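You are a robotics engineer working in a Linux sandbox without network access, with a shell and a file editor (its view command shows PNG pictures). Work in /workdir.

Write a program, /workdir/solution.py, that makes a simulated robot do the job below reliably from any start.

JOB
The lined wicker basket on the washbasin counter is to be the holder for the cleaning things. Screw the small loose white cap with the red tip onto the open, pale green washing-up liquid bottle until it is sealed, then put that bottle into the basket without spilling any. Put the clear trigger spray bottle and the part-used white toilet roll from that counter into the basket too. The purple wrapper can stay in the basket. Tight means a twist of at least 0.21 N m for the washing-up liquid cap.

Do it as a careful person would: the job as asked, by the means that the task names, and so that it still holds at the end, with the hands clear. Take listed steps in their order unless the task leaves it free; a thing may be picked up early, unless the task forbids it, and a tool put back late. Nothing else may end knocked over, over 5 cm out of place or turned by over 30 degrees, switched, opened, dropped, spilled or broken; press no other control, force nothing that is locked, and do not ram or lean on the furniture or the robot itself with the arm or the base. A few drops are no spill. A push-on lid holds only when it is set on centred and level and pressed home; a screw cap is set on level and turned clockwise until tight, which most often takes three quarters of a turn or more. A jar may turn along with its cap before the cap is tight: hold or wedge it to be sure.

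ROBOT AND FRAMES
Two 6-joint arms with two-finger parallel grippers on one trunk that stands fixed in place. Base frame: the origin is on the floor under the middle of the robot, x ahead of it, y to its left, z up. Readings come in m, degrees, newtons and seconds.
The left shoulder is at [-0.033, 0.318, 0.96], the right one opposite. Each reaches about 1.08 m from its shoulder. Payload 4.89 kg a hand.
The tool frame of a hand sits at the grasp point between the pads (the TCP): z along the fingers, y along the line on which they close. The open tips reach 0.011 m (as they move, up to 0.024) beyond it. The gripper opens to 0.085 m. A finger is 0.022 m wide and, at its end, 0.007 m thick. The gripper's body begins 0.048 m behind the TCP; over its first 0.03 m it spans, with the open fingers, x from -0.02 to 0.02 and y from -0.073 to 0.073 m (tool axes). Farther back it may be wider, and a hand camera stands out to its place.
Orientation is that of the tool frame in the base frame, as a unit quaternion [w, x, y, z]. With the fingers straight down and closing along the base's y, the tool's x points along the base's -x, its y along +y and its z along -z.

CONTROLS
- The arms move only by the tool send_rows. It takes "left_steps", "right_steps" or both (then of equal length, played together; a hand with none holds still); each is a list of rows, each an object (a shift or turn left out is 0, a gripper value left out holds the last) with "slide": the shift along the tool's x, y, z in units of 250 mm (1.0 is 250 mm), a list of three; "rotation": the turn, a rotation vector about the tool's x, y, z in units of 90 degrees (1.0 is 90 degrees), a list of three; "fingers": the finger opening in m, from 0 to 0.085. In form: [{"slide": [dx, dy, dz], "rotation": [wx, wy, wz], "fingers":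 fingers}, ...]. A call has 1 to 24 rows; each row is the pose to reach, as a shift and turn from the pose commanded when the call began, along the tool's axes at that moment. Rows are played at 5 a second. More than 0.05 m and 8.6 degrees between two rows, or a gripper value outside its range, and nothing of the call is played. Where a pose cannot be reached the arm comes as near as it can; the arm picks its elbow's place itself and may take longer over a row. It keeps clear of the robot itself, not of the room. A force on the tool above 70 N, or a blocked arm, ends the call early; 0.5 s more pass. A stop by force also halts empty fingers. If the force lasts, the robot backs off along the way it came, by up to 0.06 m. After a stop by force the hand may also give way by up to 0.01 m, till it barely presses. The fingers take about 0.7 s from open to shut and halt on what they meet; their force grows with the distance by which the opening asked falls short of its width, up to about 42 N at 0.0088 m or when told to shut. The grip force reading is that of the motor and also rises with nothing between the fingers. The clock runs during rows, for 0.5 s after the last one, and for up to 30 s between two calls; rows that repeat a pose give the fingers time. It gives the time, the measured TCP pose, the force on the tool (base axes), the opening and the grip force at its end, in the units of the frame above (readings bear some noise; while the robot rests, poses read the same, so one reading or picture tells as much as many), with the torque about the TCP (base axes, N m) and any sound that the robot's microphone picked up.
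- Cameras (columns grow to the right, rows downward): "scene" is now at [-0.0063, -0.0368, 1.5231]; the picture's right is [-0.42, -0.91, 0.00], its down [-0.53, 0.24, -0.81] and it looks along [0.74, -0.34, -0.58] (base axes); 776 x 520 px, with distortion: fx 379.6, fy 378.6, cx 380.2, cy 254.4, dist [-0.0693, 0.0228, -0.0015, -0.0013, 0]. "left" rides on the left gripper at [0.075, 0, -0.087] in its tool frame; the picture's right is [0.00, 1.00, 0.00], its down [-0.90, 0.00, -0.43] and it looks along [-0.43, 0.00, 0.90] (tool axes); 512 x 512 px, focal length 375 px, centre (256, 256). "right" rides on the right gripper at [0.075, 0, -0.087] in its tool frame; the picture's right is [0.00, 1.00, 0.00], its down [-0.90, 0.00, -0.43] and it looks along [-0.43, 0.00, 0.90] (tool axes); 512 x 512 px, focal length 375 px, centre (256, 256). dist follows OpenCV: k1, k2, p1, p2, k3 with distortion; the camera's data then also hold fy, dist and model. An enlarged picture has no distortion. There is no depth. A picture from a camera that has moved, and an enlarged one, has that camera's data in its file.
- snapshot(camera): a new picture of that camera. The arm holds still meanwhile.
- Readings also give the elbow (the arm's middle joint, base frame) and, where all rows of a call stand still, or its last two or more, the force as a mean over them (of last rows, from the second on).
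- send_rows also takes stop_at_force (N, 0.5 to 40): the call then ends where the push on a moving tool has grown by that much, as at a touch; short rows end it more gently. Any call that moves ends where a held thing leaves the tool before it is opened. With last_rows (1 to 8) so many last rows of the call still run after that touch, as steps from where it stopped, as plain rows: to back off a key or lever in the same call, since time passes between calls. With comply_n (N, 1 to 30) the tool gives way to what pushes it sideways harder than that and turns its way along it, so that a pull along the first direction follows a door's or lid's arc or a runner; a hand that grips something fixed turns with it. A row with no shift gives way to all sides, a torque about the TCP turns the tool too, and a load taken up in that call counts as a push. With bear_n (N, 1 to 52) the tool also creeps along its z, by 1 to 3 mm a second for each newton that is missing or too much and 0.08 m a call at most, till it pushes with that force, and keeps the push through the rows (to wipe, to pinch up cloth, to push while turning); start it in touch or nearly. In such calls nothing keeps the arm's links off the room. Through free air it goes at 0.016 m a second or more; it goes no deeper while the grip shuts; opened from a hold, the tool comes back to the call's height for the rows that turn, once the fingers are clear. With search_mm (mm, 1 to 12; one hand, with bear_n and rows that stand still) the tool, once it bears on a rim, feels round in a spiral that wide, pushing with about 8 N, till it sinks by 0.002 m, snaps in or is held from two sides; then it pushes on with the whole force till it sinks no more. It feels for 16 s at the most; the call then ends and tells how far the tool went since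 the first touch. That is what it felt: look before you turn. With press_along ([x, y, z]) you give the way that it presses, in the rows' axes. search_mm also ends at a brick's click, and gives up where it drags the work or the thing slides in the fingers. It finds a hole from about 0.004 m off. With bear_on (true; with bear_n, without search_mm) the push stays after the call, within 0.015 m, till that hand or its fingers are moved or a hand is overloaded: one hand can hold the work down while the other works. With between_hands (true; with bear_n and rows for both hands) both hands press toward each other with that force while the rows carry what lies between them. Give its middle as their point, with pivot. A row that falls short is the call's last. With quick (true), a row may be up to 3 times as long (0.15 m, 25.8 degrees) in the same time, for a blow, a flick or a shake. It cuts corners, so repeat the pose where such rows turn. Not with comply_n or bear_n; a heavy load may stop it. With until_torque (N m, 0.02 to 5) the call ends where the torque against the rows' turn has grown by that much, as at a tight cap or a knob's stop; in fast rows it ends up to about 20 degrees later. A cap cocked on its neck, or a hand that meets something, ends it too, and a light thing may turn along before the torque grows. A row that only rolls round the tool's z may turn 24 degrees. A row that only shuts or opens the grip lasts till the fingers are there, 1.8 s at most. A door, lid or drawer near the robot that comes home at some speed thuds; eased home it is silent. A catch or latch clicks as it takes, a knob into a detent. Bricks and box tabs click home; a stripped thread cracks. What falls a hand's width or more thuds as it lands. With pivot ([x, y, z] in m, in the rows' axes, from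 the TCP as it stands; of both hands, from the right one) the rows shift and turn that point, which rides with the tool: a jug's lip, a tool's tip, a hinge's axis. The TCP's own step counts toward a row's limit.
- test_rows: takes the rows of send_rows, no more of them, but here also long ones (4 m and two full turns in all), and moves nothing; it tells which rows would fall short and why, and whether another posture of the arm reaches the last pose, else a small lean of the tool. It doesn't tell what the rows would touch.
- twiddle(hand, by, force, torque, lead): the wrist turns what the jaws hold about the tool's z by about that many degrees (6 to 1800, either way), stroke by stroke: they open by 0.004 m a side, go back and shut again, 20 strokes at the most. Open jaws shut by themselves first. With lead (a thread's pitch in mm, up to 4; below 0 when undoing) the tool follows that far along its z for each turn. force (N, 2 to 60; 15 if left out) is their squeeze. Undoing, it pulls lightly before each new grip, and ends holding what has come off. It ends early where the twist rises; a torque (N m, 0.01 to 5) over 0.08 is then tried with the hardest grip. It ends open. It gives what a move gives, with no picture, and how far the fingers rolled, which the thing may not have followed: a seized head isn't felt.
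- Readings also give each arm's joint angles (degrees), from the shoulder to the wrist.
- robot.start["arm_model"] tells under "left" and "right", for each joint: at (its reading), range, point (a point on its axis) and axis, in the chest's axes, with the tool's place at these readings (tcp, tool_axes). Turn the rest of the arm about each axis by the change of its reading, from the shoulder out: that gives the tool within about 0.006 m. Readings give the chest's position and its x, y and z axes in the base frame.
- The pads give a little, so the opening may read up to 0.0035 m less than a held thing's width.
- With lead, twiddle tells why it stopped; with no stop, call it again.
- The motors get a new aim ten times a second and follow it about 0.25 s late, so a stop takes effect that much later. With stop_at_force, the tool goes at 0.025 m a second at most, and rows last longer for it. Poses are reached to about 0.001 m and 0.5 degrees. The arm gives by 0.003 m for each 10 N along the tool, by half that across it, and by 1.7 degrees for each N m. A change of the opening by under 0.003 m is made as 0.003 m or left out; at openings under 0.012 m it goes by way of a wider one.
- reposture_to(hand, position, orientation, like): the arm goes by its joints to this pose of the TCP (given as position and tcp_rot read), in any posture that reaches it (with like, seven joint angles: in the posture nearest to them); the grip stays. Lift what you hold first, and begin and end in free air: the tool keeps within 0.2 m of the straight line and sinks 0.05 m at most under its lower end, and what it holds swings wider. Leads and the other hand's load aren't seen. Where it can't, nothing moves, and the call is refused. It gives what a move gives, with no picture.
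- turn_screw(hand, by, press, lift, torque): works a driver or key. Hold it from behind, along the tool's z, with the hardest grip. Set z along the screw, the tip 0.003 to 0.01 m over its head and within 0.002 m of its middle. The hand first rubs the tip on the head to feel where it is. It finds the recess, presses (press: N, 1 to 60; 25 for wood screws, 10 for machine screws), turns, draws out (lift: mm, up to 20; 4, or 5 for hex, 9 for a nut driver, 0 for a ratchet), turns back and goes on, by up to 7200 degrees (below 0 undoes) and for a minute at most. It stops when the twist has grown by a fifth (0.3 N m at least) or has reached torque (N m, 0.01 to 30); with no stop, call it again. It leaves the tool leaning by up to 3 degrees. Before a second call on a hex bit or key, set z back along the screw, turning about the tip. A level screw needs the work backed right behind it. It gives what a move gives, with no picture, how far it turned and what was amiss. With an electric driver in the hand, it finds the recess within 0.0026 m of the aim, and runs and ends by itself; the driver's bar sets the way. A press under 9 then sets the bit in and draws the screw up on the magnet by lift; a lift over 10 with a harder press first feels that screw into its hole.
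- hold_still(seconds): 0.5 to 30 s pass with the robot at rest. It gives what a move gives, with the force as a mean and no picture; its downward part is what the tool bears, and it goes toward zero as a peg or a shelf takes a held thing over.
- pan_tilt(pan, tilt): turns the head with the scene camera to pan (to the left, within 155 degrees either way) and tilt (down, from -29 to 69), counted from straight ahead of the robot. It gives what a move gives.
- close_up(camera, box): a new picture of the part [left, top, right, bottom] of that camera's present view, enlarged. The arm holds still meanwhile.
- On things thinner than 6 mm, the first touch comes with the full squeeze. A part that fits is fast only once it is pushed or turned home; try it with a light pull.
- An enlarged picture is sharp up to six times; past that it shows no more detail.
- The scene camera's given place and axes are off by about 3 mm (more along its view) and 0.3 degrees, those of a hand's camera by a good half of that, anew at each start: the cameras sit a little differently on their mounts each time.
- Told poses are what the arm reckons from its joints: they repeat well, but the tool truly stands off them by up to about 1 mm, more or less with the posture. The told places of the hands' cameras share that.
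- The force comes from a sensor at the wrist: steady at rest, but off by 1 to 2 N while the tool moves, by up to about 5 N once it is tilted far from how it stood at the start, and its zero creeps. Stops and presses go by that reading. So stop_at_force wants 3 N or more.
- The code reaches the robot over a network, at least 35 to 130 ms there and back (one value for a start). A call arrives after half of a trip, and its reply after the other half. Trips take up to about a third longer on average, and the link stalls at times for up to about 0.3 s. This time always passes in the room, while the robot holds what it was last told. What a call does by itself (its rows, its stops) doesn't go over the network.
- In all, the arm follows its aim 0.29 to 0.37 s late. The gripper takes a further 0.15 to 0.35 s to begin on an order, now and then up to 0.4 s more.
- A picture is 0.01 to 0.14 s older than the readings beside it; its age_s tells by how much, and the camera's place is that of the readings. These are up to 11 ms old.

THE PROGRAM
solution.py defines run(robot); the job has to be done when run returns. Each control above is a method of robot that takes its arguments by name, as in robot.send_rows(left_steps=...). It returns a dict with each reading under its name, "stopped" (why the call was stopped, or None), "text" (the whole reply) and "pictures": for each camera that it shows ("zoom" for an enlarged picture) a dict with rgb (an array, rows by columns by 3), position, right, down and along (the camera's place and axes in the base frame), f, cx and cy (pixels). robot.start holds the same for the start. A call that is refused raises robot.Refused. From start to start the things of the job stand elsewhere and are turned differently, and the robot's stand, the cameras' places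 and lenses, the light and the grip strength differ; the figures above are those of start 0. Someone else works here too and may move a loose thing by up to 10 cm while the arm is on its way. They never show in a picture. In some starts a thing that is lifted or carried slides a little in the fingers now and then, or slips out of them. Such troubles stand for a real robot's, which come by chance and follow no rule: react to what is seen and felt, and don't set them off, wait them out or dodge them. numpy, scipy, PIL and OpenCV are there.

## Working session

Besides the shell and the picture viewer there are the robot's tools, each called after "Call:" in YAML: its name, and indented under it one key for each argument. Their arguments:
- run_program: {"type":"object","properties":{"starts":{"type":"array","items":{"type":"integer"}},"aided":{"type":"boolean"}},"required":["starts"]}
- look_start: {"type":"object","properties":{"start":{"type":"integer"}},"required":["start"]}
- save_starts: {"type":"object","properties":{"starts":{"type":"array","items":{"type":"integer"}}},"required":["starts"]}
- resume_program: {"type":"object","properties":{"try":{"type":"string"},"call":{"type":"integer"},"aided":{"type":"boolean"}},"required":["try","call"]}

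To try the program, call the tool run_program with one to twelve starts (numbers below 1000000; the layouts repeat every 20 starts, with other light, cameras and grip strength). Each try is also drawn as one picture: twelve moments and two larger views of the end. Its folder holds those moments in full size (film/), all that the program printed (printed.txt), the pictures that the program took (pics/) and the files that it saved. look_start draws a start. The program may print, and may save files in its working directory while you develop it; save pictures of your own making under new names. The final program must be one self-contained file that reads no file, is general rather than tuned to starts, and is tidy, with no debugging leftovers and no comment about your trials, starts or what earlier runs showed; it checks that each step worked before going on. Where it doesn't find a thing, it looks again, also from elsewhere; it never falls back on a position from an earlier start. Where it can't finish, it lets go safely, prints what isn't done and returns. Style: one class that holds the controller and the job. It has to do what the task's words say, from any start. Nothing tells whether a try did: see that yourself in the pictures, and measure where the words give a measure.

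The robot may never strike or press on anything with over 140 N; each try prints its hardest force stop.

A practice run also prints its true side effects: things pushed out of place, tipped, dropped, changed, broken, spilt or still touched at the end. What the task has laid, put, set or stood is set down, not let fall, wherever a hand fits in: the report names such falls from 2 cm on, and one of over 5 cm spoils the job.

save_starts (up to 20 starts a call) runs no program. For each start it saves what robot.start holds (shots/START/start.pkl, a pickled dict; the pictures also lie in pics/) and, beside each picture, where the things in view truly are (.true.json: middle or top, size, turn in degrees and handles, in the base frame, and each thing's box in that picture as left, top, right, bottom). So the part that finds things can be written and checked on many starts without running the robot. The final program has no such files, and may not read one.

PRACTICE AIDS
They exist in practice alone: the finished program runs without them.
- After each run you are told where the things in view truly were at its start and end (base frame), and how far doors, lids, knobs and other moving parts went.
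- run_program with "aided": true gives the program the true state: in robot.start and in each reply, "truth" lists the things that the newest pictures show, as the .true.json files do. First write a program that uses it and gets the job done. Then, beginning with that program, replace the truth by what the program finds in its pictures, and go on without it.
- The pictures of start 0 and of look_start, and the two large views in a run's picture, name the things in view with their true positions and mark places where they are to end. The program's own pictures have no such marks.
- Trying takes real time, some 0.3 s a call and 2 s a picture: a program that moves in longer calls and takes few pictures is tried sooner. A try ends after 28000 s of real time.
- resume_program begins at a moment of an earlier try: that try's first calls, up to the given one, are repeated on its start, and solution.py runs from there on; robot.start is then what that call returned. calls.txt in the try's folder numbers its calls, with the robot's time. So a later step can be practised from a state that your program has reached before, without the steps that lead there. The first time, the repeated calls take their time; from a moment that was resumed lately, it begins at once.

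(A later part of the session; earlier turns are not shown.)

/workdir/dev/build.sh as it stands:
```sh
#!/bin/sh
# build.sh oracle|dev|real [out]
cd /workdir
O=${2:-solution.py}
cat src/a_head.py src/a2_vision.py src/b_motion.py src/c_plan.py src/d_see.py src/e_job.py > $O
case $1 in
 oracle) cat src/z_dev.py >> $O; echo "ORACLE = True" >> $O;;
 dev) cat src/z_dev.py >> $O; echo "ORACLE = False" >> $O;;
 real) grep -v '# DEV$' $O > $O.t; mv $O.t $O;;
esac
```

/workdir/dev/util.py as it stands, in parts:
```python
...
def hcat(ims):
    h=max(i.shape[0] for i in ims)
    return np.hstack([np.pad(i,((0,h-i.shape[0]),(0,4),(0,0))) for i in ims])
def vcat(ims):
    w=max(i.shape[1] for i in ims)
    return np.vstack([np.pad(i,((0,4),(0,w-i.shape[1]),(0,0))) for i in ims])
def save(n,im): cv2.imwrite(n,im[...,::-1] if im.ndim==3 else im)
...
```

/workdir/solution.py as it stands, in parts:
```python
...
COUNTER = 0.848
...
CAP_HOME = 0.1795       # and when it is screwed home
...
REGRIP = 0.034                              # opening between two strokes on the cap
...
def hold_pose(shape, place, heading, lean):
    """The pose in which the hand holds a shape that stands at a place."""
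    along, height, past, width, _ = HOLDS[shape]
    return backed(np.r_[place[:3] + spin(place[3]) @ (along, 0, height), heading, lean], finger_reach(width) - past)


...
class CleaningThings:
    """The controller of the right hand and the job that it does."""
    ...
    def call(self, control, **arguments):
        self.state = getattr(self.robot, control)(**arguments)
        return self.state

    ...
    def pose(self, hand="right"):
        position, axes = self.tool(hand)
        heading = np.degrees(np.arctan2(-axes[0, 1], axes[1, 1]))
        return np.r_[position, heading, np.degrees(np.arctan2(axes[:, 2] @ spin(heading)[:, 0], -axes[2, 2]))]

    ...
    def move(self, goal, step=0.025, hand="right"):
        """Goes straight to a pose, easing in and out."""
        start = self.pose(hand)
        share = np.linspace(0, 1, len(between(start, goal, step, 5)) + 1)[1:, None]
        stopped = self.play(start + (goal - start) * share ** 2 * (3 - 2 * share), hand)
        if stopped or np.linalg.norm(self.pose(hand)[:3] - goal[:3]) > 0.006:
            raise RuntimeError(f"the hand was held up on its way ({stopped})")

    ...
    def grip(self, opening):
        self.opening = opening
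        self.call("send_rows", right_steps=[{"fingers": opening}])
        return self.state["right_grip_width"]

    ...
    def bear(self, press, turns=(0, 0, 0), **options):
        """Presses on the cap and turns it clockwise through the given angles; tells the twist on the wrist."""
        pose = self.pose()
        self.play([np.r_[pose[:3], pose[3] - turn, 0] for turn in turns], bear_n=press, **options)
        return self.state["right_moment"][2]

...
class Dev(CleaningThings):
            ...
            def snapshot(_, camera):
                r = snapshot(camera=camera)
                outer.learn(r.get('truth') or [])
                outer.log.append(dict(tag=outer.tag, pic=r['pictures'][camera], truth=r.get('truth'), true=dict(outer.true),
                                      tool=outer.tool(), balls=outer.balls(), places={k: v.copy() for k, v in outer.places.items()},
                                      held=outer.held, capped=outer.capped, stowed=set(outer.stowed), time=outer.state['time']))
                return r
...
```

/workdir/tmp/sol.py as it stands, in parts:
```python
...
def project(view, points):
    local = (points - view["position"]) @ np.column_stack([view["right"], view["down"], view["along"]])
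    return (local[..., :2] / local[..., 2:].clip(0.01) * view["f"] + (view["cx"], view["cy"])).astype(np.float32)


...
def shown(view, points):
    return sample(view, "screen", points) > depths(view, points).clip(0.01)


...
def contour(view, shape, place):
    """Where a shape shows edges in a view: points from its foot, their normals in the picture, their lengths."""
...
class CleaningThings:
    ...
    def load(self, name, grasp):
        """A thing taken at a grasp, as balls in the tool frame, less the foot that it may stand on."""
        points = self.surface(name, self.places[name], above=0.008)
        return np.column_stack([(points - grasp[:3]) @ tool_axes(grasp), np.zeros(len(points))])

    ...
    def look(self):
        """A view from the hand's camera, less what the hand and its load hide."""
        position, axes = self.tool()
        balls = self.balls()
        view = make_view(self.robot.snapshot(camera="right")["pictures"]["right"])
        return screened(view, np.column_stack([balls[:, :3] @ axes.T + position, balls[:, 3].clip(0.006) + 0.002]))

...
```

```bash
cd /workdir && for s in 200 201 202 203 204 205; do echo == $s; grep -v 'survey\|confirm:roll\|grasp roll\|missed the roll\|took\|lifted' runs/020_start$s/printed.txt | cut -c1-130 | awk '/twist/{t=t" "$2"@"$3;next}{if(t)print "   twists"t;t="";print}' | head -60; done
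```

```text
== 200
  arc (np.int64(50), np.int64(-40))
   confirm:cap cap m0.44 [ 0.6195 -0.48    0.848   1.25  ]
   confirm:bottle bottle m0.25 [ 0.8147 -0.3782  0.848  45.    ] err -1.3 -1.2 y-5
  taps 9 [ 0.0024  0.0009 -0.0103]
  stroke 92 [  0.817   -0.3764   1.0555 -41.5805   0.5356] 0.023 0.007 23.0
  stroke 184 [  0.8182  -0.3773   1.0542 -41.9434   0.107 ] 0.033 -0.003 22.4
  stroke 272 [  0.8199  -0.3773   1.0538 -38.8991   0.3623] -0.02 0.0 22.5
  stroke 358 [  0.8259  -0.3781   1.053  -35.7456   0.6542] -0.01 0.0 22.6
  stroke 444 [  0.8326  -0.3784   1.0527 -35.7456   0.6542] -0.013 0.003 23.3
  stroke 533 [  0.8362  -0.3808   1.0537 -38.7914   0.4005] -0.023 -0.007 22.6
  stroke 618 [  0.842   -0.3799   1.0524 -35.1656   0.6902] -0.02 0.0 22.9
   twists 0.177@36 0.167@36
  stroke 626 [ 0.8427 -0.3798  1.0451 42.0915  0.    ] 0.167 -0.117 22.9
   twists 0.483@36
  stroke 630 [ 0.8431 -0.3799  1.0474 46.1565 -0.1503] 0.483 -0.453 22.3
  grasp bottle [ 0.834  -0.3802  1.0527 10.     20.    ]
   confirm:bottle bottle m0.52 [ 0.8408 -0.3807  0.848  48.75  ] err -0.2 0.3 y-4
  goal 0.0167 [  0.7548  -0.1902   1.064  -29.1234  20.0366]
   confirm:basket basket m0.52 [ 0.7103 -0.2308  0.848   0.    ] err 3.3 -4.8 y0
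OVERRIDE basket [-0.0053  0.0053  0.      0.    ]
  down [-0.0006  0.0005  0.0009 -0.0415 -0.38  ] [0.7, -0.5, -0.6] 0.0248
  grasp spray [ 0.7694 -0.48    1.1072  6.     20.    ]
   confirm:spray spray m0.35 [ 0.7675 -0.4805  0.848   6.    ] err -0.5 0.5 y1
  goal 0.0143 [ 0.7449 -0.266   1.1178  8.1659 19.9608]
   confirm:basket basket m0.19 [ 0.7025 -0.2235  0.848   0.    ] err -4.5 2.5 y0
OVERRIDE basket [-0.0035  0.005   0.      0.    ]
  down [-0.0005  0.0004  0.0014 -0.2644  0.1269] [0.8, -0.4, -0.5] 0.026
OVERRIDE roll [   0.0003   -0.0005    0.     -180.25  ]
OVERRIDE roll [   0.       -0.0008    0.     -180.25  ]
Trouble: the roll is no longer where it was
== 201
  arc None
   confirm:spray spray m0.23 [  0.7731  -0.4408   0.848  258.    ] err -1.9 4.2 y3
  arc None
   confirm:bottle bottle m0.38 [  0.8683  -0.42     0.848  105.    ] err -1.7 2.0 y13
  arc (np.int64(50), np.int64(-40))
   confirm:cap cap m0.30 [ 0.62   -0.4817  0.848  -0.25  ]
   confirm:bottle bottle m0.20 [ 0.8256 -0.4084  0.848  97.5   ] err -1.4 -1.4 y6
  taps 5 [-0.0015 -0.0003 -0.01  ]
  stroke 88 [  0.8245  -0.4069   1.055  -37.9206  -0.0744] 0.027 0.013 43.1
  stroke 180 [  0.8246  -0.4083   1.0541 -41.9433   0.2139] 0.04 0.0 43.2
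  stroke 267 [  0.8256  -0.4098   1.0537 -37.0877   0.2902] -0.02 0.02 43.0
  stroke 352 [  0.8278  -0.4116   1.0539 -35.3846   0.3622] -0.013 0.013 42.5
  stroke 439 [  0.8337  -0.411    1.0536 -36.979    0.3989] -0.023 0.013 43.0
  stroke 528 [  0.8372  -0.4122   1.0537 -38.7911   0.1462] -0.007 0.017 42.9
  stroke 619 [  0.8407  -0.4112   1.0532 -40.71     0.2546] 0.0 0.01 42.6
  stroke 705 [  0.8429  -0.4152   1.0537 -36.0005   0.3978] 0.007 0.013 42.6
   twists 0.53@36
  stroke 710 [ 0.8434 -0.4158  1.0548 44.7705  0.5483] 0.53 -0.28 42.8
  grasp bottle [  0.8317  -0.4102   1.0514 -30.      30.    ]
   confirm:bottle bottle m0.57 [ 0.8412 -0.4145  0.848   0.    ] err -0.8 0.5 y-2
  goal 0.0165 [  0.7472  -0.1891   1.0624 -20.1514  29.8081]
   confirm:basket basket m0.26 [ 0.7099 -0.2296  0.848   0.    ] err 2.9 -3.6 y0
  down [ 0.0006 -0.0001  0.0014  0.3394  0.3306] [1.2, -0.5, -1.1] 0.0249
  grasp spray None
  grasp spray None
  grasp spray None
  grasp spray None
  grasp spray None
  grasp spray None
== 202
  arc None
   confirm:spray spray m0.29 [  0.7615  -0.4415   0.848  192.    ] err 3.5 1.5 y-2
  arc None
   confirm:bottle bottle m0.40 [ 0.8669 -0.4551  0.848  71.25  ] err -0.1 -0.1 y0
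  arc (np.int64(50), np.int64(0))
   confirm:cap cap m0.43 [ 0.6205 -0.4812  0.848  -1.    ]
   confirm:bottle bottle m0.22 [ 0.8241 -0.3745  0.848  75.    ] err 0.1 0.5 y4
  taps 12 [ 0.0012  0.0023 -0.0094]
  stroke 48 [ 0.8251 -0.3729  1.0551  1.8328  0.4564] 0.043 0.027 31.5
  stroke 96 [ 0.8248 -0.3728  1.0546  2.0624  0.3437] 0.057 0.003 32.0
  stroke 144 [ 0.8255 -0.3723  1.0544  1.8332  0.1127] 0.03 0.02 31.6
  stroke 192 [ 0.825  -0.3723  1.0541  2.0624  0.2291] 0.02 0.02 31.4
  stroke 244 [ 0.8256 -0.3726  1.0545 -1.7185  0.2274] 0.04 0.01 32.6
  stroke 292 [ 0.8294 -0.3719  1.0538  1.7183  0.2257] 0.003 -0.003 31.3
  stroke 341 [ 0.8313 -0.3711  1.0539  1.2608  0.345 ] -0.013 0.003 32.3
  stroke 386 [ 0.8337 -0.371   1.0537  4.4706  0.3347] -0.033 0.013 31.8
  stroke 433 [ 0.8362 -0.3719  1.0538  3.5507  0.4544] -0.023 0.003 32.0
  stroke 482 [ 0.8382 -0.3716  1.0538  1.3748  0.2278] 0.023 -0.003 31.1
  stroke 532 [ 0.8406 -0.3721  1.0535 -0.9167  0.3438] 0.0 0.01 31.5
  stroke 582 [ 0.842  -0.3732  1.0536  0.9165  0.2283] -0.01 -0.01 31.6
  stroke 629 [ 0.8432 -0.3741  1.0541  2.864   0.2262] -0.04 0.01 31.9
   twists 0.533@36
  stroke 633 [ 0.8432 -0.3739  1.055  45.3857  0.5188] 0.533 -0.233 31.7
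VISION the spray is nowhere to be seen
OVERRIDE spray
  grasp bottle [  0.8369  -0.3688   1.0514 -40.      30.    ]
   confirm:bottle bottle m0.49 [ 0.843  -0.3753  0.848  60.    ] err 0.0 -0.3 y2
  goal 0.0179 [ 0.7735 -0.1673  1.062  80.4692 29.963 ]
   confirm:basket basket m0.11 [ 0.7416 -0.2051  0.848  10.5   ] err 4.6 -4.1 y-0
VISION the basket is no longer where it was
  down [ 0.      0.0001  0.0007  0.0858 -0.0239] [-0.2, 0.1, -1.2] 0.0248
OVERRIDE spray
  grasp spray [ 0.7352 -0.4531  1.1064 12.     30.    ]
   confirm:spray spray m0.25 [   0.749    -0.4495    0.848  -168.    ] err 4.0 1.5 y0
  goal 0.0142 [ 0.7762 -0.2312  1.1173 10.557  29.6979]
   confirm:basket basket m0.05 [ 0.7383 -0.1999  0.848  10.5   ] err 1.3 1.1 y-0
VISION the basket is no longer where it was
  down [ 0.      0.0001  0.0014 -0.1206 -0.1485] [-0.9, -0.7, -2.0] 0.026
OVERRIDE spray
Trouble: the roll is no longer where it was
OVERRIDE bottle
OVERRIDE spray
VISION the roll is no longer where it was
OVERRIDE bottle
OVERRIDE spray
VISION the roll is no longer where it was
OVERRIDE bottle
OVERRIDE spray
VISION the roll is no longer where it was
OVERRIDE bottle
OVERRIDE spray
VISION the roll is no longer where it was
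OVERRIDE bottle
OVERRIDE spray
VISION the roll is no longer where it was
OVERRIDE bottle
OVERRIDE spray
== 203
  arc (np.int64(50), np.int64(-40))
   confirm:cap cap m0.44 [ 0.6203 -0.48    0.848   0.75  ]
   confirm:bottle bottle m0.34 [ 0.8164 -0.3781  0.848  45.    ] err -0.6 -1.1 y-5
  taps 17 [ 0.0026  0.0021 -0.0101]
  stroke 88 [  0.819   -0.3755   1.055  -38.0287   0.0337] 0.013 -0.003 23.5
  stroke 176 [  0.819   -0.3765   1.0546 -38.1748   0.1832] 0.037 -0.007 23.6
  stroke 261 [  0.8204  -0.3771   1.0534 -35.1661   0.4717] -0.003 -0.007 23.6
  stroke 352 [  0.8262  -0.3793   1.0535 -40.2403   0.3622] 0.0 -0.01 24.1
  stroke 440 [  0.8323  -0.3776   1.0533 -38.6437   0.5026] 0.003 -0.023 24.3
  stroke 531 [  0.8378  -0.3777   1.0532 -40.4954   0.2944] 0.01 -0.01 24.2
  stroke 619 [  0.8449  -0.3792   1.0525 -38.5359   0.5409] 0.013 -0.003 24.1
   twists 0.557@36
  stroke 630 [ 0.8453 -0.3785  1.0498 39.7301  0.6463] 0.557 -0.567 23.9
  grasp bottle [  0.8405  -0.3657   1.0497 -60.      40.    ]
   confirm:bottle bottle m0.48 [ 0.8455 -0.3773  0.848  41.25  ] err 0.5 -0.3 y-5
  goal 0.0095 [ 0.8102 -0.1666  1.0609 73.9429 39.9654]
   confirm:basket basket m0.04 [ 0.7673 -0.1827  0.848  -4.5   ] err 7.3 6.3 y0
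VISION the basket is no longer where it was
  down [-0.0004  0.0002  0.0004  0.0416  0.0073] [-0.3, -1.6, -3.5] 0.0248
  grasp spray [ 0.7525 -0.4711  1.1064 -6.     30.    ]
   confirm:spray spray m0.26 [  0.7555  -0.4718   0.848  354.    ] err 2.5 1.2 y2
  goal 0.0143 [ 0.7918 -0.2268  1.1169  0.5788 29.9346]
   confirm:basket basket m0.06 [ 0.7662 -0.1854  0.848  -7.5   ] err 6.2 3.6 y-2
VISION the basket is no longer where it was
  down [ 0.0001  0.0008  0.0008 -0.1655 -0.0281] [0.3, 0.8, -2.5] 0.026
== 204
  arc (np.int64(50), np.int64(-40))
   confirm:cap cap m0.40 [ 0.6215 -0.4795  0.848  -0.25  ]
   confirm:bottle bottle m0.16 [ 0.796  -0.3475  0.848  11.25  ] err 4.0 2.5 y-4
  taps 18 [-0.0028  0.0001 -0.0131]
  stroke 88 [  0.793   -0.3475   1.0553 -37.9202   0.1795] 0.04 0.01 25.6
  stroke 180 [  0.7929  -0.3476   1.0541 -41.944    0.164 ] 0.037 0.003 25.9
  stroke 267 [  0.796   -0.3481   1.0532 -37.4496   0.4709] -0.043 0.013 25.7
  stroke 357 [  0.8024  -0.3471   1.0537 -39.5155   0.3236] -0.017 0.007 25.6
  stroke 445 [  0.8084  -0.3469   1.0535 -38.0661   0.3625] 0.083 0.007 25.7
   twists 0.14@36 0.18@36 0.19@36 0.21@36
  stroke 461 [ 0.8086 -0.3463  1.0487 34.2984  0.177 ] 0.21 0.0 25.4
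   twists 0.12@36
  stroke 464 [ 0.8084 -0.3466  1.0477 46.4122  0.0602] 0.12 0.01 26.0
   twists 0.173@40
  stroke 468 [ 0.8092 -0.3461  1.0464 46.1559  0.2713] 0.173 0.007 26.0
   twists 0.217@44
  stroke 471 [ 0.8101 -0.345   1.0447 46.5624  0.7226] 0.217 0.003 25.5
   twists 0.147@44
  stroke 475 [ 0.8103 -0.3449  1.0449 46.3059  0.3766] 0.147 0.003 25.5
   twists 0.183@48
  stroke 479 [ 0.8112 -0.3454  1.045  46.3066  0.0756] 0.183 0.007 25.6
   twists 0.117@48
  stroke 483 [ 0.8112 -0.3445  1.0449 46.1557  0.1815] 0.117 0.003 25.6
   twists 0.21@48
  stroke 486 [ 0.8116 -0.345   1.0449 46.413  -0.1055] 0.21 0.0 25.8
   twists 0.203@48
  stroke 490 [ 0.8116 -0.345   1.0452 46.2619 -0.0297] 0.203 0.007 25.5
   twists 0.123@48
  stroke 494 [ 0.8125 -0.345   1.0451 46.5174  0.0295] 0.123 0.017 25.8
   twists 0.153@48
  stroke 497 [ 0.8118 -0.3454  1.0452 46.1552  0.2869] 0.153 0.007 25.9
Trouble: the cap does not get tight
OVERRIDE spray
  arc (np.int64(50), np.int64(-40))
  stroke 88 [  0.814   -0.3414   1.0562 -38.0659   0.1793] -0.01 0.02 26.0
  stroke 175 [  0.8213  -0.3404   1.0548 -36.9787   0.3625] -0.02 0.02 25.8
  stroke 262 [  0.8255  -0.3372   1.0547 -36.8331   0.2899] -0.013 0.013 25.4
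  stroke 348 [  0.8278  -0.3316   1.0537 -35.8908   0.1828] -0.02 0.03 25.5
  stroke 435 [  0.8317  -0.3295   1.0541 -37.4498   0.2539] -0.013 0.013 25.6
  stroke 524 [  0.8362  -0.3261   1.0535 -38.4281   0.287 ] 0.03 0.0 25.5
  stroke 612 [  0.842   -0.3217   1.0533 -38.2825   0.1789] 0.087 0.013 26.2
   twists 0.13@36
  stroke 616 [ 0.8423 -0.3211  1.0477 46.0507  0.1662] 0.13 -0.03 26.4
   twists 0.357@36
  stroke 620 [ 0.8432 -0.3207  1.0486 46.0513  0.1952] 0.357 -0.267 26.0
   twists 0.503@36
  stroke 623 [ 0.8443 -0.3213  1.0481 46.4121 -0.2107] 0.503 -0.423 25.5
  grasp bottle [ 0.8337 -0.3223  1.0527  0.     20.    ]
   confirm:bottle bottle m0.50 [  0.8426  -0.3228   0.848  116.25  ] err 2.6 0.2 y8
  goal 0.0183 [ 0.708  -0.1519  1.0631 63.8101 20.1492]
Trouble: the hand was held up on its way (stopped in row 6 (right hand): the held thing left the tool; the commanded pose is now t
Trouble: the bottle has slipped out of the fingers
  grasp bottle [ 0.8458 -0.3215  1.0527  0.     20.    ]
   confirm:bottle bottle m0.57 [  0.8512  -0.323    0.848  123.75  ] err 1.2 1.0 y2
  goal 0.0183 [ 0.7074 -0.1518  1.0636 56.0242 20.1686]
   confirm:basket basket m0.37 [ 0.6709 -0.1776  0.848   0.    ] err 6.9 5.4 y0
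OVERRIDE basket [0.0006 0.0021 0.     0.    ]
  down [ 0.     -0.0003  0.0004 -0.1064 -0.2863] [-0.1, -0.5, -0.8] 0.0248
  grasp spray [ 0.754  -0.4441  1.1072 15.     20.    ]
   confirm:spray spray m0.23 [  0.7563  -0.4425   0.848  195.    ] err -1.7 0.5 y1
== 205
  arc (np.int64(110), np.int64(30))
   confirm:cap cap m0.42 [ 0.619  -0.4812  0.848  -1.25  ]
   confirm:bottle bottle m0.30 [ 0.8181 -0.3757  0.848  45.    ] err 1.1 1.3 y-5
  taps 13 [-0.0021 -0.0009 -0.0101]
  stroke 80 [ 0.8162 -0.3767  1.0558 30.1289  0.3914] 0.017 0.013 42.9
  stroke 160 [ 0.8166 -0.377   1.0549 29.9075  0.2806] 0.03 0.01 43.3
  stroke 240 [ 0.8165 -0.3769  1.0539 30.0177  0.2213] 0.04 0.0 42.8
  stroke 315 [ 0.8206 -0.3796  1.054  34.694   0.1505] -0.03 0.01 42.8
  stroke 395 [ 0.8209 -0.3817  1.0533 30.4902 -0.0301] -0.033 0.013 42.7
  stroke 475 [ 0.8236 -0.3838  1.0534 29.4345  0.0817] -0.017 0.007 42.8
  stroke 553 [ 0.8231 -0.3847  1.0541 32.0481  0.2203] -0.007 0.007 42.9
  stroke 629 [ 0.8238 -0.388   1.0542 34.1887 -0.0674] -0.007 0.007 43.5
  stroke 708 [ 0.8254 -0.3901  1.0539 31.1034  0.0797] -0.02 0.01 43.4
  stroke 787 [ 0.8261 -0.3928  1.0541 31.4655  0.0482] -0.007 -0.003 42.7
  stroke 862 [ 0.8272 -0.3956  1.0531 34.913   0.0749] 0.003 -0.013 42.8
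  stroke 937 [ 0.8265 -0.3971  1.0534 34.8037  0.0751] 0.013 -0.013 42.8
  stroke 1017 [ 0.8265 -0.4002  1.0538 29.3236  0.0529] 0.007 -0.007 43.2
  stroke 1094 [ 0.8268 -0.4014  1.054  33.4642  0.0437] 0.0 0.0 42.5
  stroke 1171 [ 0.8257 -0.4056  1.0542 33.2448  0.1098] 0.0 -0.01 43.0
  stroke 1251 [ 0.826  -0.4084  1.0538 29.4347 -0.0582] 0.03 -0.03 42.3
Trouble: the cap does not get tight
VISION the spray is nowhere to be seen
OVERRIDE spray
  arc None
   confirm:bottle bottle m0.47 [  0.8243  -0.4098   0.848  135.    ] err -1.7 -0.8 y-5
VISION the spray is nowhere to be seen
OVERRIDE spray
  arc (np.int64(110), np.int64(30))
  stroke 75 [ 0.8103 -0.3813  1.0566 34.6599  0.328 ] -0.027 0.007 42.5
  stroke 151 [ 0.8099 -0.3869  1.0548 34.0788  0.3287] -0.013 -0.007 43.3
  stroke 231 [ 0.8105 -0.3905  1.0552 30.2688  0.2213] -0.04 0.0 43.0
  stroke 309 [ 0.8106 -0.3931  1.0547 32.0482  0.    ] -0.013 0.003 42.2
  stroke 387 [ 0.8115 -0.3956  1.054  32.1583  0.1101] -0.023 -0.007 43.0
  stroke 463 [ 0.8156 -0.3999  1.0537 33.3547 -0.0658] -0.03 0.0 42.4
  stroke 543 [ 0.8179 -0.4018  1.0542 30.2688  0.0508] 0.01 -0.01 42.3
  stroke 621 [ 0.8212 -0.4056  1.0543 32.5204  0.0138] 0.007 -0.017 42.8
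  stroke 698 [ 0.8237 -0.4093  1.0538 32.6304 -0.0322] 0.027 -0.017 42.3
  stroke 776 [ 0.8252 -0.4115  1.0541 31.7964 -0.0314] -0.027 -0.013 43.3
  stroke 853 [ 0.828  -0.4149  1.0542 32.7727 -0.0647] 0.007 -0.017 42.3
  stroke 930 [ 0.8287 -0.4177  1.0545 33.2445  0.1869] 0.013 -0.023 42.6
  stroke 1008 [ 0.832  -0.4211  1.054  31.9376  0.1574] 0.14 -0.03 42.7
   twists 0.327@36 0.357@36
  stroke 1016 [  0.8323  -0.4211   1.0523 102.5014   0.0717] 0.357 -0.027 42.8
OVERRIDE basket
  grasp bottle [  0.8255  -0.4136   1.0497 -70.      40.    ]
   confirm:bottle bottle m0.38 [ 0.8298 -0.423   0.848  30.    ] err -1.2 -2.0 y-3
  goal 0.0103 [ 0.7537 -0.1983  1.0607 90.0071 39.9678]
   confirm:basket basket m0.05 [ 0.705  -0.2195  0.848   0.    ] err -2.0 6.5 y0
VISION the basket is no longer where it was
  down [ 0.0003 -0.001   0.0007  0.2003 -0.2784] [1.3, 0.4, 1.3] 0.0248
OVERRIDE spray
OVERRIDE basket
  grasp spray [  0.7561  -0.4435   1.1072 -11.      20.    ]
   confirm:spray spray m0.21 [  0.771  -0.448   0.848 169.   ] err 7.0 -3.0 y0
OVERRIDE spray [0. 0. 0. 0.]
  goal 0.0142 [ 0.7445 -0.2594  1.1186  0.3682 19.9591]
   confirm:basket basket m0.13 [ 0.6995 -0.221   0.848   0.    ] err -7.5 5.0 y0
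VISION the basket is no longer where it was
  down [ 0.0001 -0.0002  0.0011 -0.0098  0.0769] [1.2, -0.3, -1.5] 0.0259
Trouble: the roll is no longer where it was
```

```bash
cd /workdir && sed -n '1,100p' runs/020_start200/calls.txt | cut -c1-210
```

```text
1 2.6 s send_rows
2 5.3 s send_rows
3 5.5 s snapshot
4 8.3 s send_rows
5 8.4 s snapshot
6 11.1 s send_rows
7 11.2 s snapshot
8 13.2 s send_rows
9 13.3 s snapshot
10 15.7 s send_rows
11 15.8 s snapshot
12 22.6 s send_rows
13 26.0 s send_rows
14 26.1 s snapshot
15 27.3 s send_rows
16 29.9 s send_rows
17 32.0 s send_rows
18 33.4 s send_rows
19 37.1 s send_rows
20 40.7 s send_rows
21 40.8 s snapshot
22 42.1 s send_rows
23 43.1 s send_rows
24 44.8 s send_rows
25 45.9 s send_rows
26 47.5 s send_rows
27 48.7 s send_rows
28 50.3 s send_rows
29 51.5 s send_rows
30 53.0 s send_rows
31 54.1 s send_rows
32 55.9 s send_rows
33 57.1 s send_rows
34 58.8 s send_rows
35 59.9 s send_rows
36 61.5 s send_rows
37 62.6 s send_rows
38 64.2 s send_rows
39 65.3 s send_rows
40 67.9 s send_rows
41 69.3 s send_rows
42 70.5 s send_rows
43 71.6 s hold_still
44 72.7 s hold_still
45 73.8 s hold_still
46 75.2 s send_rows
47 76.5 s send_rows
48 81.9 s send_rows
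49 83.7 s send_rows
50 85.5 s send_rows
51 90.3 s send_rows
52 91.4 s hold_still
53 92.5 s hold_still
54 93.6 s hold_still
55 95.0 s send_rows
56 96.3 s send_rows
57 101.7 s send_rows
58 103.5 s send_rows
59 104.9 s send_rows
60 109.7 s send_rows
61 110.8 s hold_still
62 111.9 s hold_still
63 113.0 s hold_still
64 114.4 s send_rows
65 115.8 s send_rows
66 120.0 s send_rows
67 121.2 s send_rows
68 122.8 s send_rows
69 124.2 s send_rows
70 126.0 s send_rows
71 127.4 s send_rows
72 132.0 s send_rows
73 133.1 s hold_still
74 134.2 s hold_still
75 135.3 s hold_still
76 136.7 s send_rows
77 138.1 s send_rows
78 139.1 s send_rows
79 140.3 s send_rows
80 141.7 s send_rows
81 143.2 s send_rows
82 144.3 s send_rows
83 145.9 s send_rows
84 147.2 s send_rows
85 148.8 s send_rows
86 150.3 s send_rows
87 151.5 s send_rows
88 153.2 s send_rows
89 154.4 s send_rows
90 156.2 s send_rows
91 157.6 s send_rows
92 162.2 s send_rows
93 163.3 s hold_still
94 164.4 s hold_still
95 165.4 s hold_still
96 166.8 s send_rows
97 168.2 s send_rows
98 169.2 s send_rows
99 170.5 s send_rows
100 172.1 s send_rows
```

```bash
cd /workdir && for s in 201 202 203 204 205; do echo $s; grep -n -m1 -B8 'bear_n' runs/020_start$s/calls.txt | cut -c1-150 | head -3; done; grep -n -i -B3 -A3 'left the tool' runs/020_start204/calls.txt | cut -c1-300; grep Trouble runs/020_start204/printed.txt | head -3
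```

```text
201
202
203
204
205
Trouble: the cap does not get tight
Trouble: the hand was held up on its way (stopped in row 6 (right hand): the held thing left the tool; the commanded pose is now the measured one)
Trouble: the bottle has slipped out of the fingers
```

```bash
cd /workdir && for s in 203 204; do grep -n -m1 -B3 hold_still runs/020_start$s/calls.txt; done; cat > tmp/exp_screw.py <<'E'

def run(robot):
    j = CleaningThings(robot)
    first, last = 50, -40
    j.capped = True
    j.places['bottle'] = np.r_[j.pose()[:2], COUNTER, 0]
    def yaw():
        T = robot.snapshot(camera='right')['truth']
        return [(t['name'][-6:], t['centre'], t.get('yaw'), t.get('tilt')) for t in T if 'liquid' in t['name']]
    def regrip(dz=0):
        j.grip(REGRIP)
        j.move(hold_pose("cap", j.places["bottle"] + (0, 0, CAP_HOME + .001 + dz, 0), first, 0))
        z = [j.call("hold_still", seconds=0.5)["right_moment"][2] for _ in range(2)] + [j.call("hold_still", seconds=2)["right_moment"][2] for _ in range(2)]
        j.grip(0)
        print('zero', z, j.state['right_grasp_force'], j.state['right_ft_force'])
        return np.mean(z)
    def relax():
        j.bear(1, (0,) * 5); j.places['bottle'][:2] = j.pose()[:2]
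    for k in range(5):
        regrip()
        j.bear(16)
        m = j.bear(16, np.arange(5, 91, 5), until_torque=.1)
        st = j.state['stopped']
        print('stroke', j.pose(), m, st, j.state['right_ft_force'])
        relax()
        if st: break
    print(yaw())
    for P in (20, 26, 31):
        z = regrip()
        j.bear(P, (0,) * 5)
        for k in range(7):
            m = j.bear(P, (2, 4, 4, 4))
            print(P, round(m - z, 3), j.pose(), j.state['right_ft_force'], j.state['right_moment'])
        relax()
        print(yaw())
E
dev/build.sh dev && cat tmp/exp_screw.py >> solution.py
```

```text
56-56 86.1 s send_rows
57-57 87.4 s send_rows
58-58 88.5 s send_rows
59:59 89.6 s hold_still
59-59 98.8 s send_rows
60-60 100.2 s send_rows
61-61 101.4 s send_rows
62:62 102.5 s hold_still
```

Call:
resume_program:
  try: "020_start200"
  call: 40
  aided: true

```text
start 200: the program ran to its end; ended at 217 s after 82 calls; force stops 0; side effects: dish soap/cap is still touched; picture: runs/021_start200/film.png
truly, at the start (base frame, m): washing-up liquid bottle middle [0.816, -0.377, 0.944], turned -130.0 degrees; lined wicker basket middle [0.707, -0.226, 0.948], turned 180.0 degrees; glass cleaner spray middle [0.768, -0.481, 0.978], turned 5.0 degrees; part-used toilet roll middle [0.667, -0.372, 0.896], turned -179.0 degrees; red spray trigger middle [0.729, -0.484, 1.068], turned to -0.0 degrees (shut 0.0, open 22.0); dark teal towel middle [0.494, 0.342, 1.288], its own corners [[0.611, 0.316, 0.894], [0.387, 0.372, 0.885], [0.362, 0.341, 1.284], [0.593, 0.292, 1.274]], 7% lying open; heater cord middle [0.304, -0.848, 1.34]
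truly, at the end (base frame, m): washing-up liquid bottle middle [0.818, -0.378, 0.944], turned -175.0 degrees; lined wicker basket middle [0.707, -0.226, 0.948], turned 180.0 degrees; glass cleaner spray middle [0.768, -0.481, 0.978], turned 5.0 degrees; part-used toilet roll middle [0.667, -0.372, 0.896], turned -179.0 degrees; washing-up liquid cap middle [0.818, -0.378, 1.047], turned -61.0 degrees; purple toilet roll pack middle [0.707, -0.229, 0.928]; dark teal towel middle [0.494, 0.342, 1.288], its own corners [[0.611, 0.316, 0.894], [0.387, 0.372, 0.885], [0.362, 0.341, 1.284], [0.593, 0.292, 1.274]], 7% lying open; blue tap lever middle [0.849, -0.704, 1.248], turned to 0.0 degrees (shut 0.0, open 90.0)
truly, parts that move: red spray trigger turns from 0 (shut) to 22 (open) degrees: -0 at the start, -0 to -0 on the way, -0 at the end; blue tap lever turns from 0 (shut) to 90 (open) degrees: 0 at the start, 0 to 0 on the way, 0 at the end; hand soap pump slides from 0 (shut) to 12 (open) mm: -0 at the start, -0 to -0 on the way, -0 at the end
0.0 stopped in row 16 (right hand): the torque grew by the amount asked; the commanded pose is now the measured one [0.5, 0.3, 0.0]
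[('bottle', [0.818, -0.379, 0.944], -135.0, 0), ('id cap', [0.818, -0.379, 1.047], -12.0, 0)]
zero [-0.01, 0.0, -0.01, 0.0] 22.5 [1.0, -0.1, 0.2]
20 0.195 [ 0.8179 -0.378   1.0544 46.4123  0.1505] [-0.8, -0.4, 19.3] [-0.01, 0.12, 0.19]
20 0.165 [ 0.8181 -0.3778  1.0544 42.7088 -0.0417] [1.3, 1.1, 19.8] [0.09, 0.03, 0.16]
20 0.165 [ 0.8183 -0.3784  1.0544 38.5369 -0.0378] [-1.0, -1.0, 19.7] [0.08, 0.03, 0.16]
20 0.225 [ 0.8183 -0.3781  1.0542 34.9131 -0.0344] [0.0, 0.1, 20.3] [-0.06, 0.12, 0.22]
20 0.105 [ 0.8185 -0.3786  1.0541 30.6005  0.221 ] [1.9, -1.5, 19.9] [-0.04, 0.07, 0.1]
20 0.185 [ 0.8177 -0.3788  1.0541 26.3499  0.    ] [0.1, -1.6, 19.8] [-0.01, 0.04, 0.18]
20 0.165 [ 0.8178 -0.3784  1.0541 22.7323  0.    ] [-0.2, 0.4, 19.8] [-0.04, 0.1, 0.16]
[('bottle', [0.818, -0.378, 0.944], -157.0, 0), ('id cap', [0.818, -0.379, 1.047], -39.0, 0)]
zero [0.0, 0.0, 0.01, -0.01] 22.8 [-0.1, -0.2, -0.1]
26 0.16 [ 0.8177 -0.3778  1.0546 46.0507  0.1662] [0.3, 1.9, 26.1] [0.15, 0.0, 0.16]
26 0.14 [ 0.8181 -0.3782  1.0539 42.4532  0.3205] [-0.9, 0.8, 27.1] [0.07, 0.13, 0.14]
26 0.15 [ 0.8182 -0.378   1.0528 38.2827 -0.1082] [-0.8, 2.1, 25.3] [0.02, 0.05, 0.15]
26 0.18 [ 0.8184 -0.3784  1.0522 34.079  -0.076 ] [2.1, 0.5, 25.4] [-0.01, -0.07, 0.18]
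26 0.22 [ 0.8181 -0.3788  1.052  30.1285 -0.0298] [0.3, -1.8, 26.3] [0.01, 0.09, 0.22]
26 0.16 [ 0.8182 -0.3781  1.0519 26.1267  0.    ] [-0.6, 1.2, 25.3] [0.1, 0.02, 0.16]
26 0.24 [ 0.8185 -0.3784  1.0517 22.5974  0.    ] [2.2, 0.2, 26.6] [0.06, 0.03, 0.24]
[('bottle', [0.819, -0.379, 0.944], -172.0, 0), ('id cap', [0.819, -0.378, 1.047], -56.0, 0)]
zero [0.0, 0.0, 0.0, 0.0] 22.4 [0.7, -0.5, 0.1]
31 0.14 [ 0.8188 -0.3778  1.0538 46.3066  0.4667] [-2.2, -1.2, 29.5] [0.05, 0.07, 0.14]
31 0.12 [ 0.819  -0.3777  1.0481 42.092  -0.2305] [1.3, -1.6, 24.1] [0.0, 0.06, 0.12]
31 0.23 [ 0.819  -0.3778  1.0476 38.1745  0.    ] [0.1, -1.8, 29.4] [-0.04, 0.01, 0.23]
31 0.23 [ 0.8189 -0.3777  1.0466 34.1885 -0.219 ] [-0.4, -1.7, 31.0] [-0.02, -0.04, 0.23]
31 0.23 [ 0.8187 -0.3777  1.0451 30.1584  0.2513] [0.9, -1.9, 28.5] [-0.02, 0.01, 0.23]
31 0.16 [ 0.8191 -0.3777  1.0439 26.3498 -0.2231] [0.3, -2.0, 30.7] [0.02, 0.0, 0.16]
31 0.12 [ 0.8189 -0.3776  1.0423 22.3728  0.2471] [0.0, -1.9, 30.8] [0.01, -0.02, 0.12]
[('bottle', [0.818, -0.378, 0.944], -175.0, 0), ('id cap', [0.818, -0.378, 1.047], -61.0, 0)]
```

```bash
cd /workdir && cat > dev/logs.py <<'E'
import sys,glob,pickle,numpy as np,cv2,itertools
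sys.path.insert(0,'/workdir/dev'); sys.path.insert(0,'/workdir/tmp')
from util import hcat,vcat,save
import sol as S
def entries(run): return pickle.load(open('/workdir/runs/%s/log.pkl'%run,'rb'))
def groups(run):
    L=entries(run); out=[]
    for l in L:
        if out and l['tag'].startswith('survey') and out[-1][0]['tag']==l['tag']: out[-1].append(l)
        else: out.append([l])
    return out
def runs(pat): return [d.split('/')[-1] for d in sorted(glob.glob('/workdir/runs/'+pat))]
def job(l):
    class R: start={'right_grip_width':.085}
    j=S.CleaningThings(R); j.places={k:v.copy() for k,v in l['places'].items()}; j.capped=l['capped']; j.held=l['held']; j.stowed=set(l['stowed']); return j
def view(l):
    j=job(l); j.robot.snapshot=lambda camera:{'pictures':{'right':l['pic']}}; j.tool=lambda:l['tool']; j.balls=lambda:l['balls']; return j.look()
def draw(v,things,scale=2,im=None):
    im=cv2.resize(v['rgb'],None,fx=scale,fy=scale,interpolation=cv2.INTER_CUBIC) if im is None else im
    for shape,place,col in things:
        pts,_,_=S.contour(v,shape,place); pts=pts+place[:3]; ok=S.shown(v,pts[None])[0]
        for u in S.project(v,pts[ok]): cv2.circle(im,(int(u[0]*scale),int(u[1]*scale)),1,col,-1)
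    return im
E
cat > tmp/v.py <<'E'
import sys; sys.path.insert(0,'/workdir/dev')
from logs import *
G=groups('020_start205'); g=[g for g in G if len(g)>=5][-1]; T=g[-1]['true']
ims=[draw(view(l),[('basket',T['basket'],(0,255,0)),('spray',T['spray'],(0,0,255)),('capped bottle',T['bottle'],(0,255,255))])[:760,200:] for l in g[:4]]
save('tmp/a.png',vcat([hcat(ims[:2]),hcat(ims[2:])]))
E
python3 tmp/v.py
```

```text
(no output)
```

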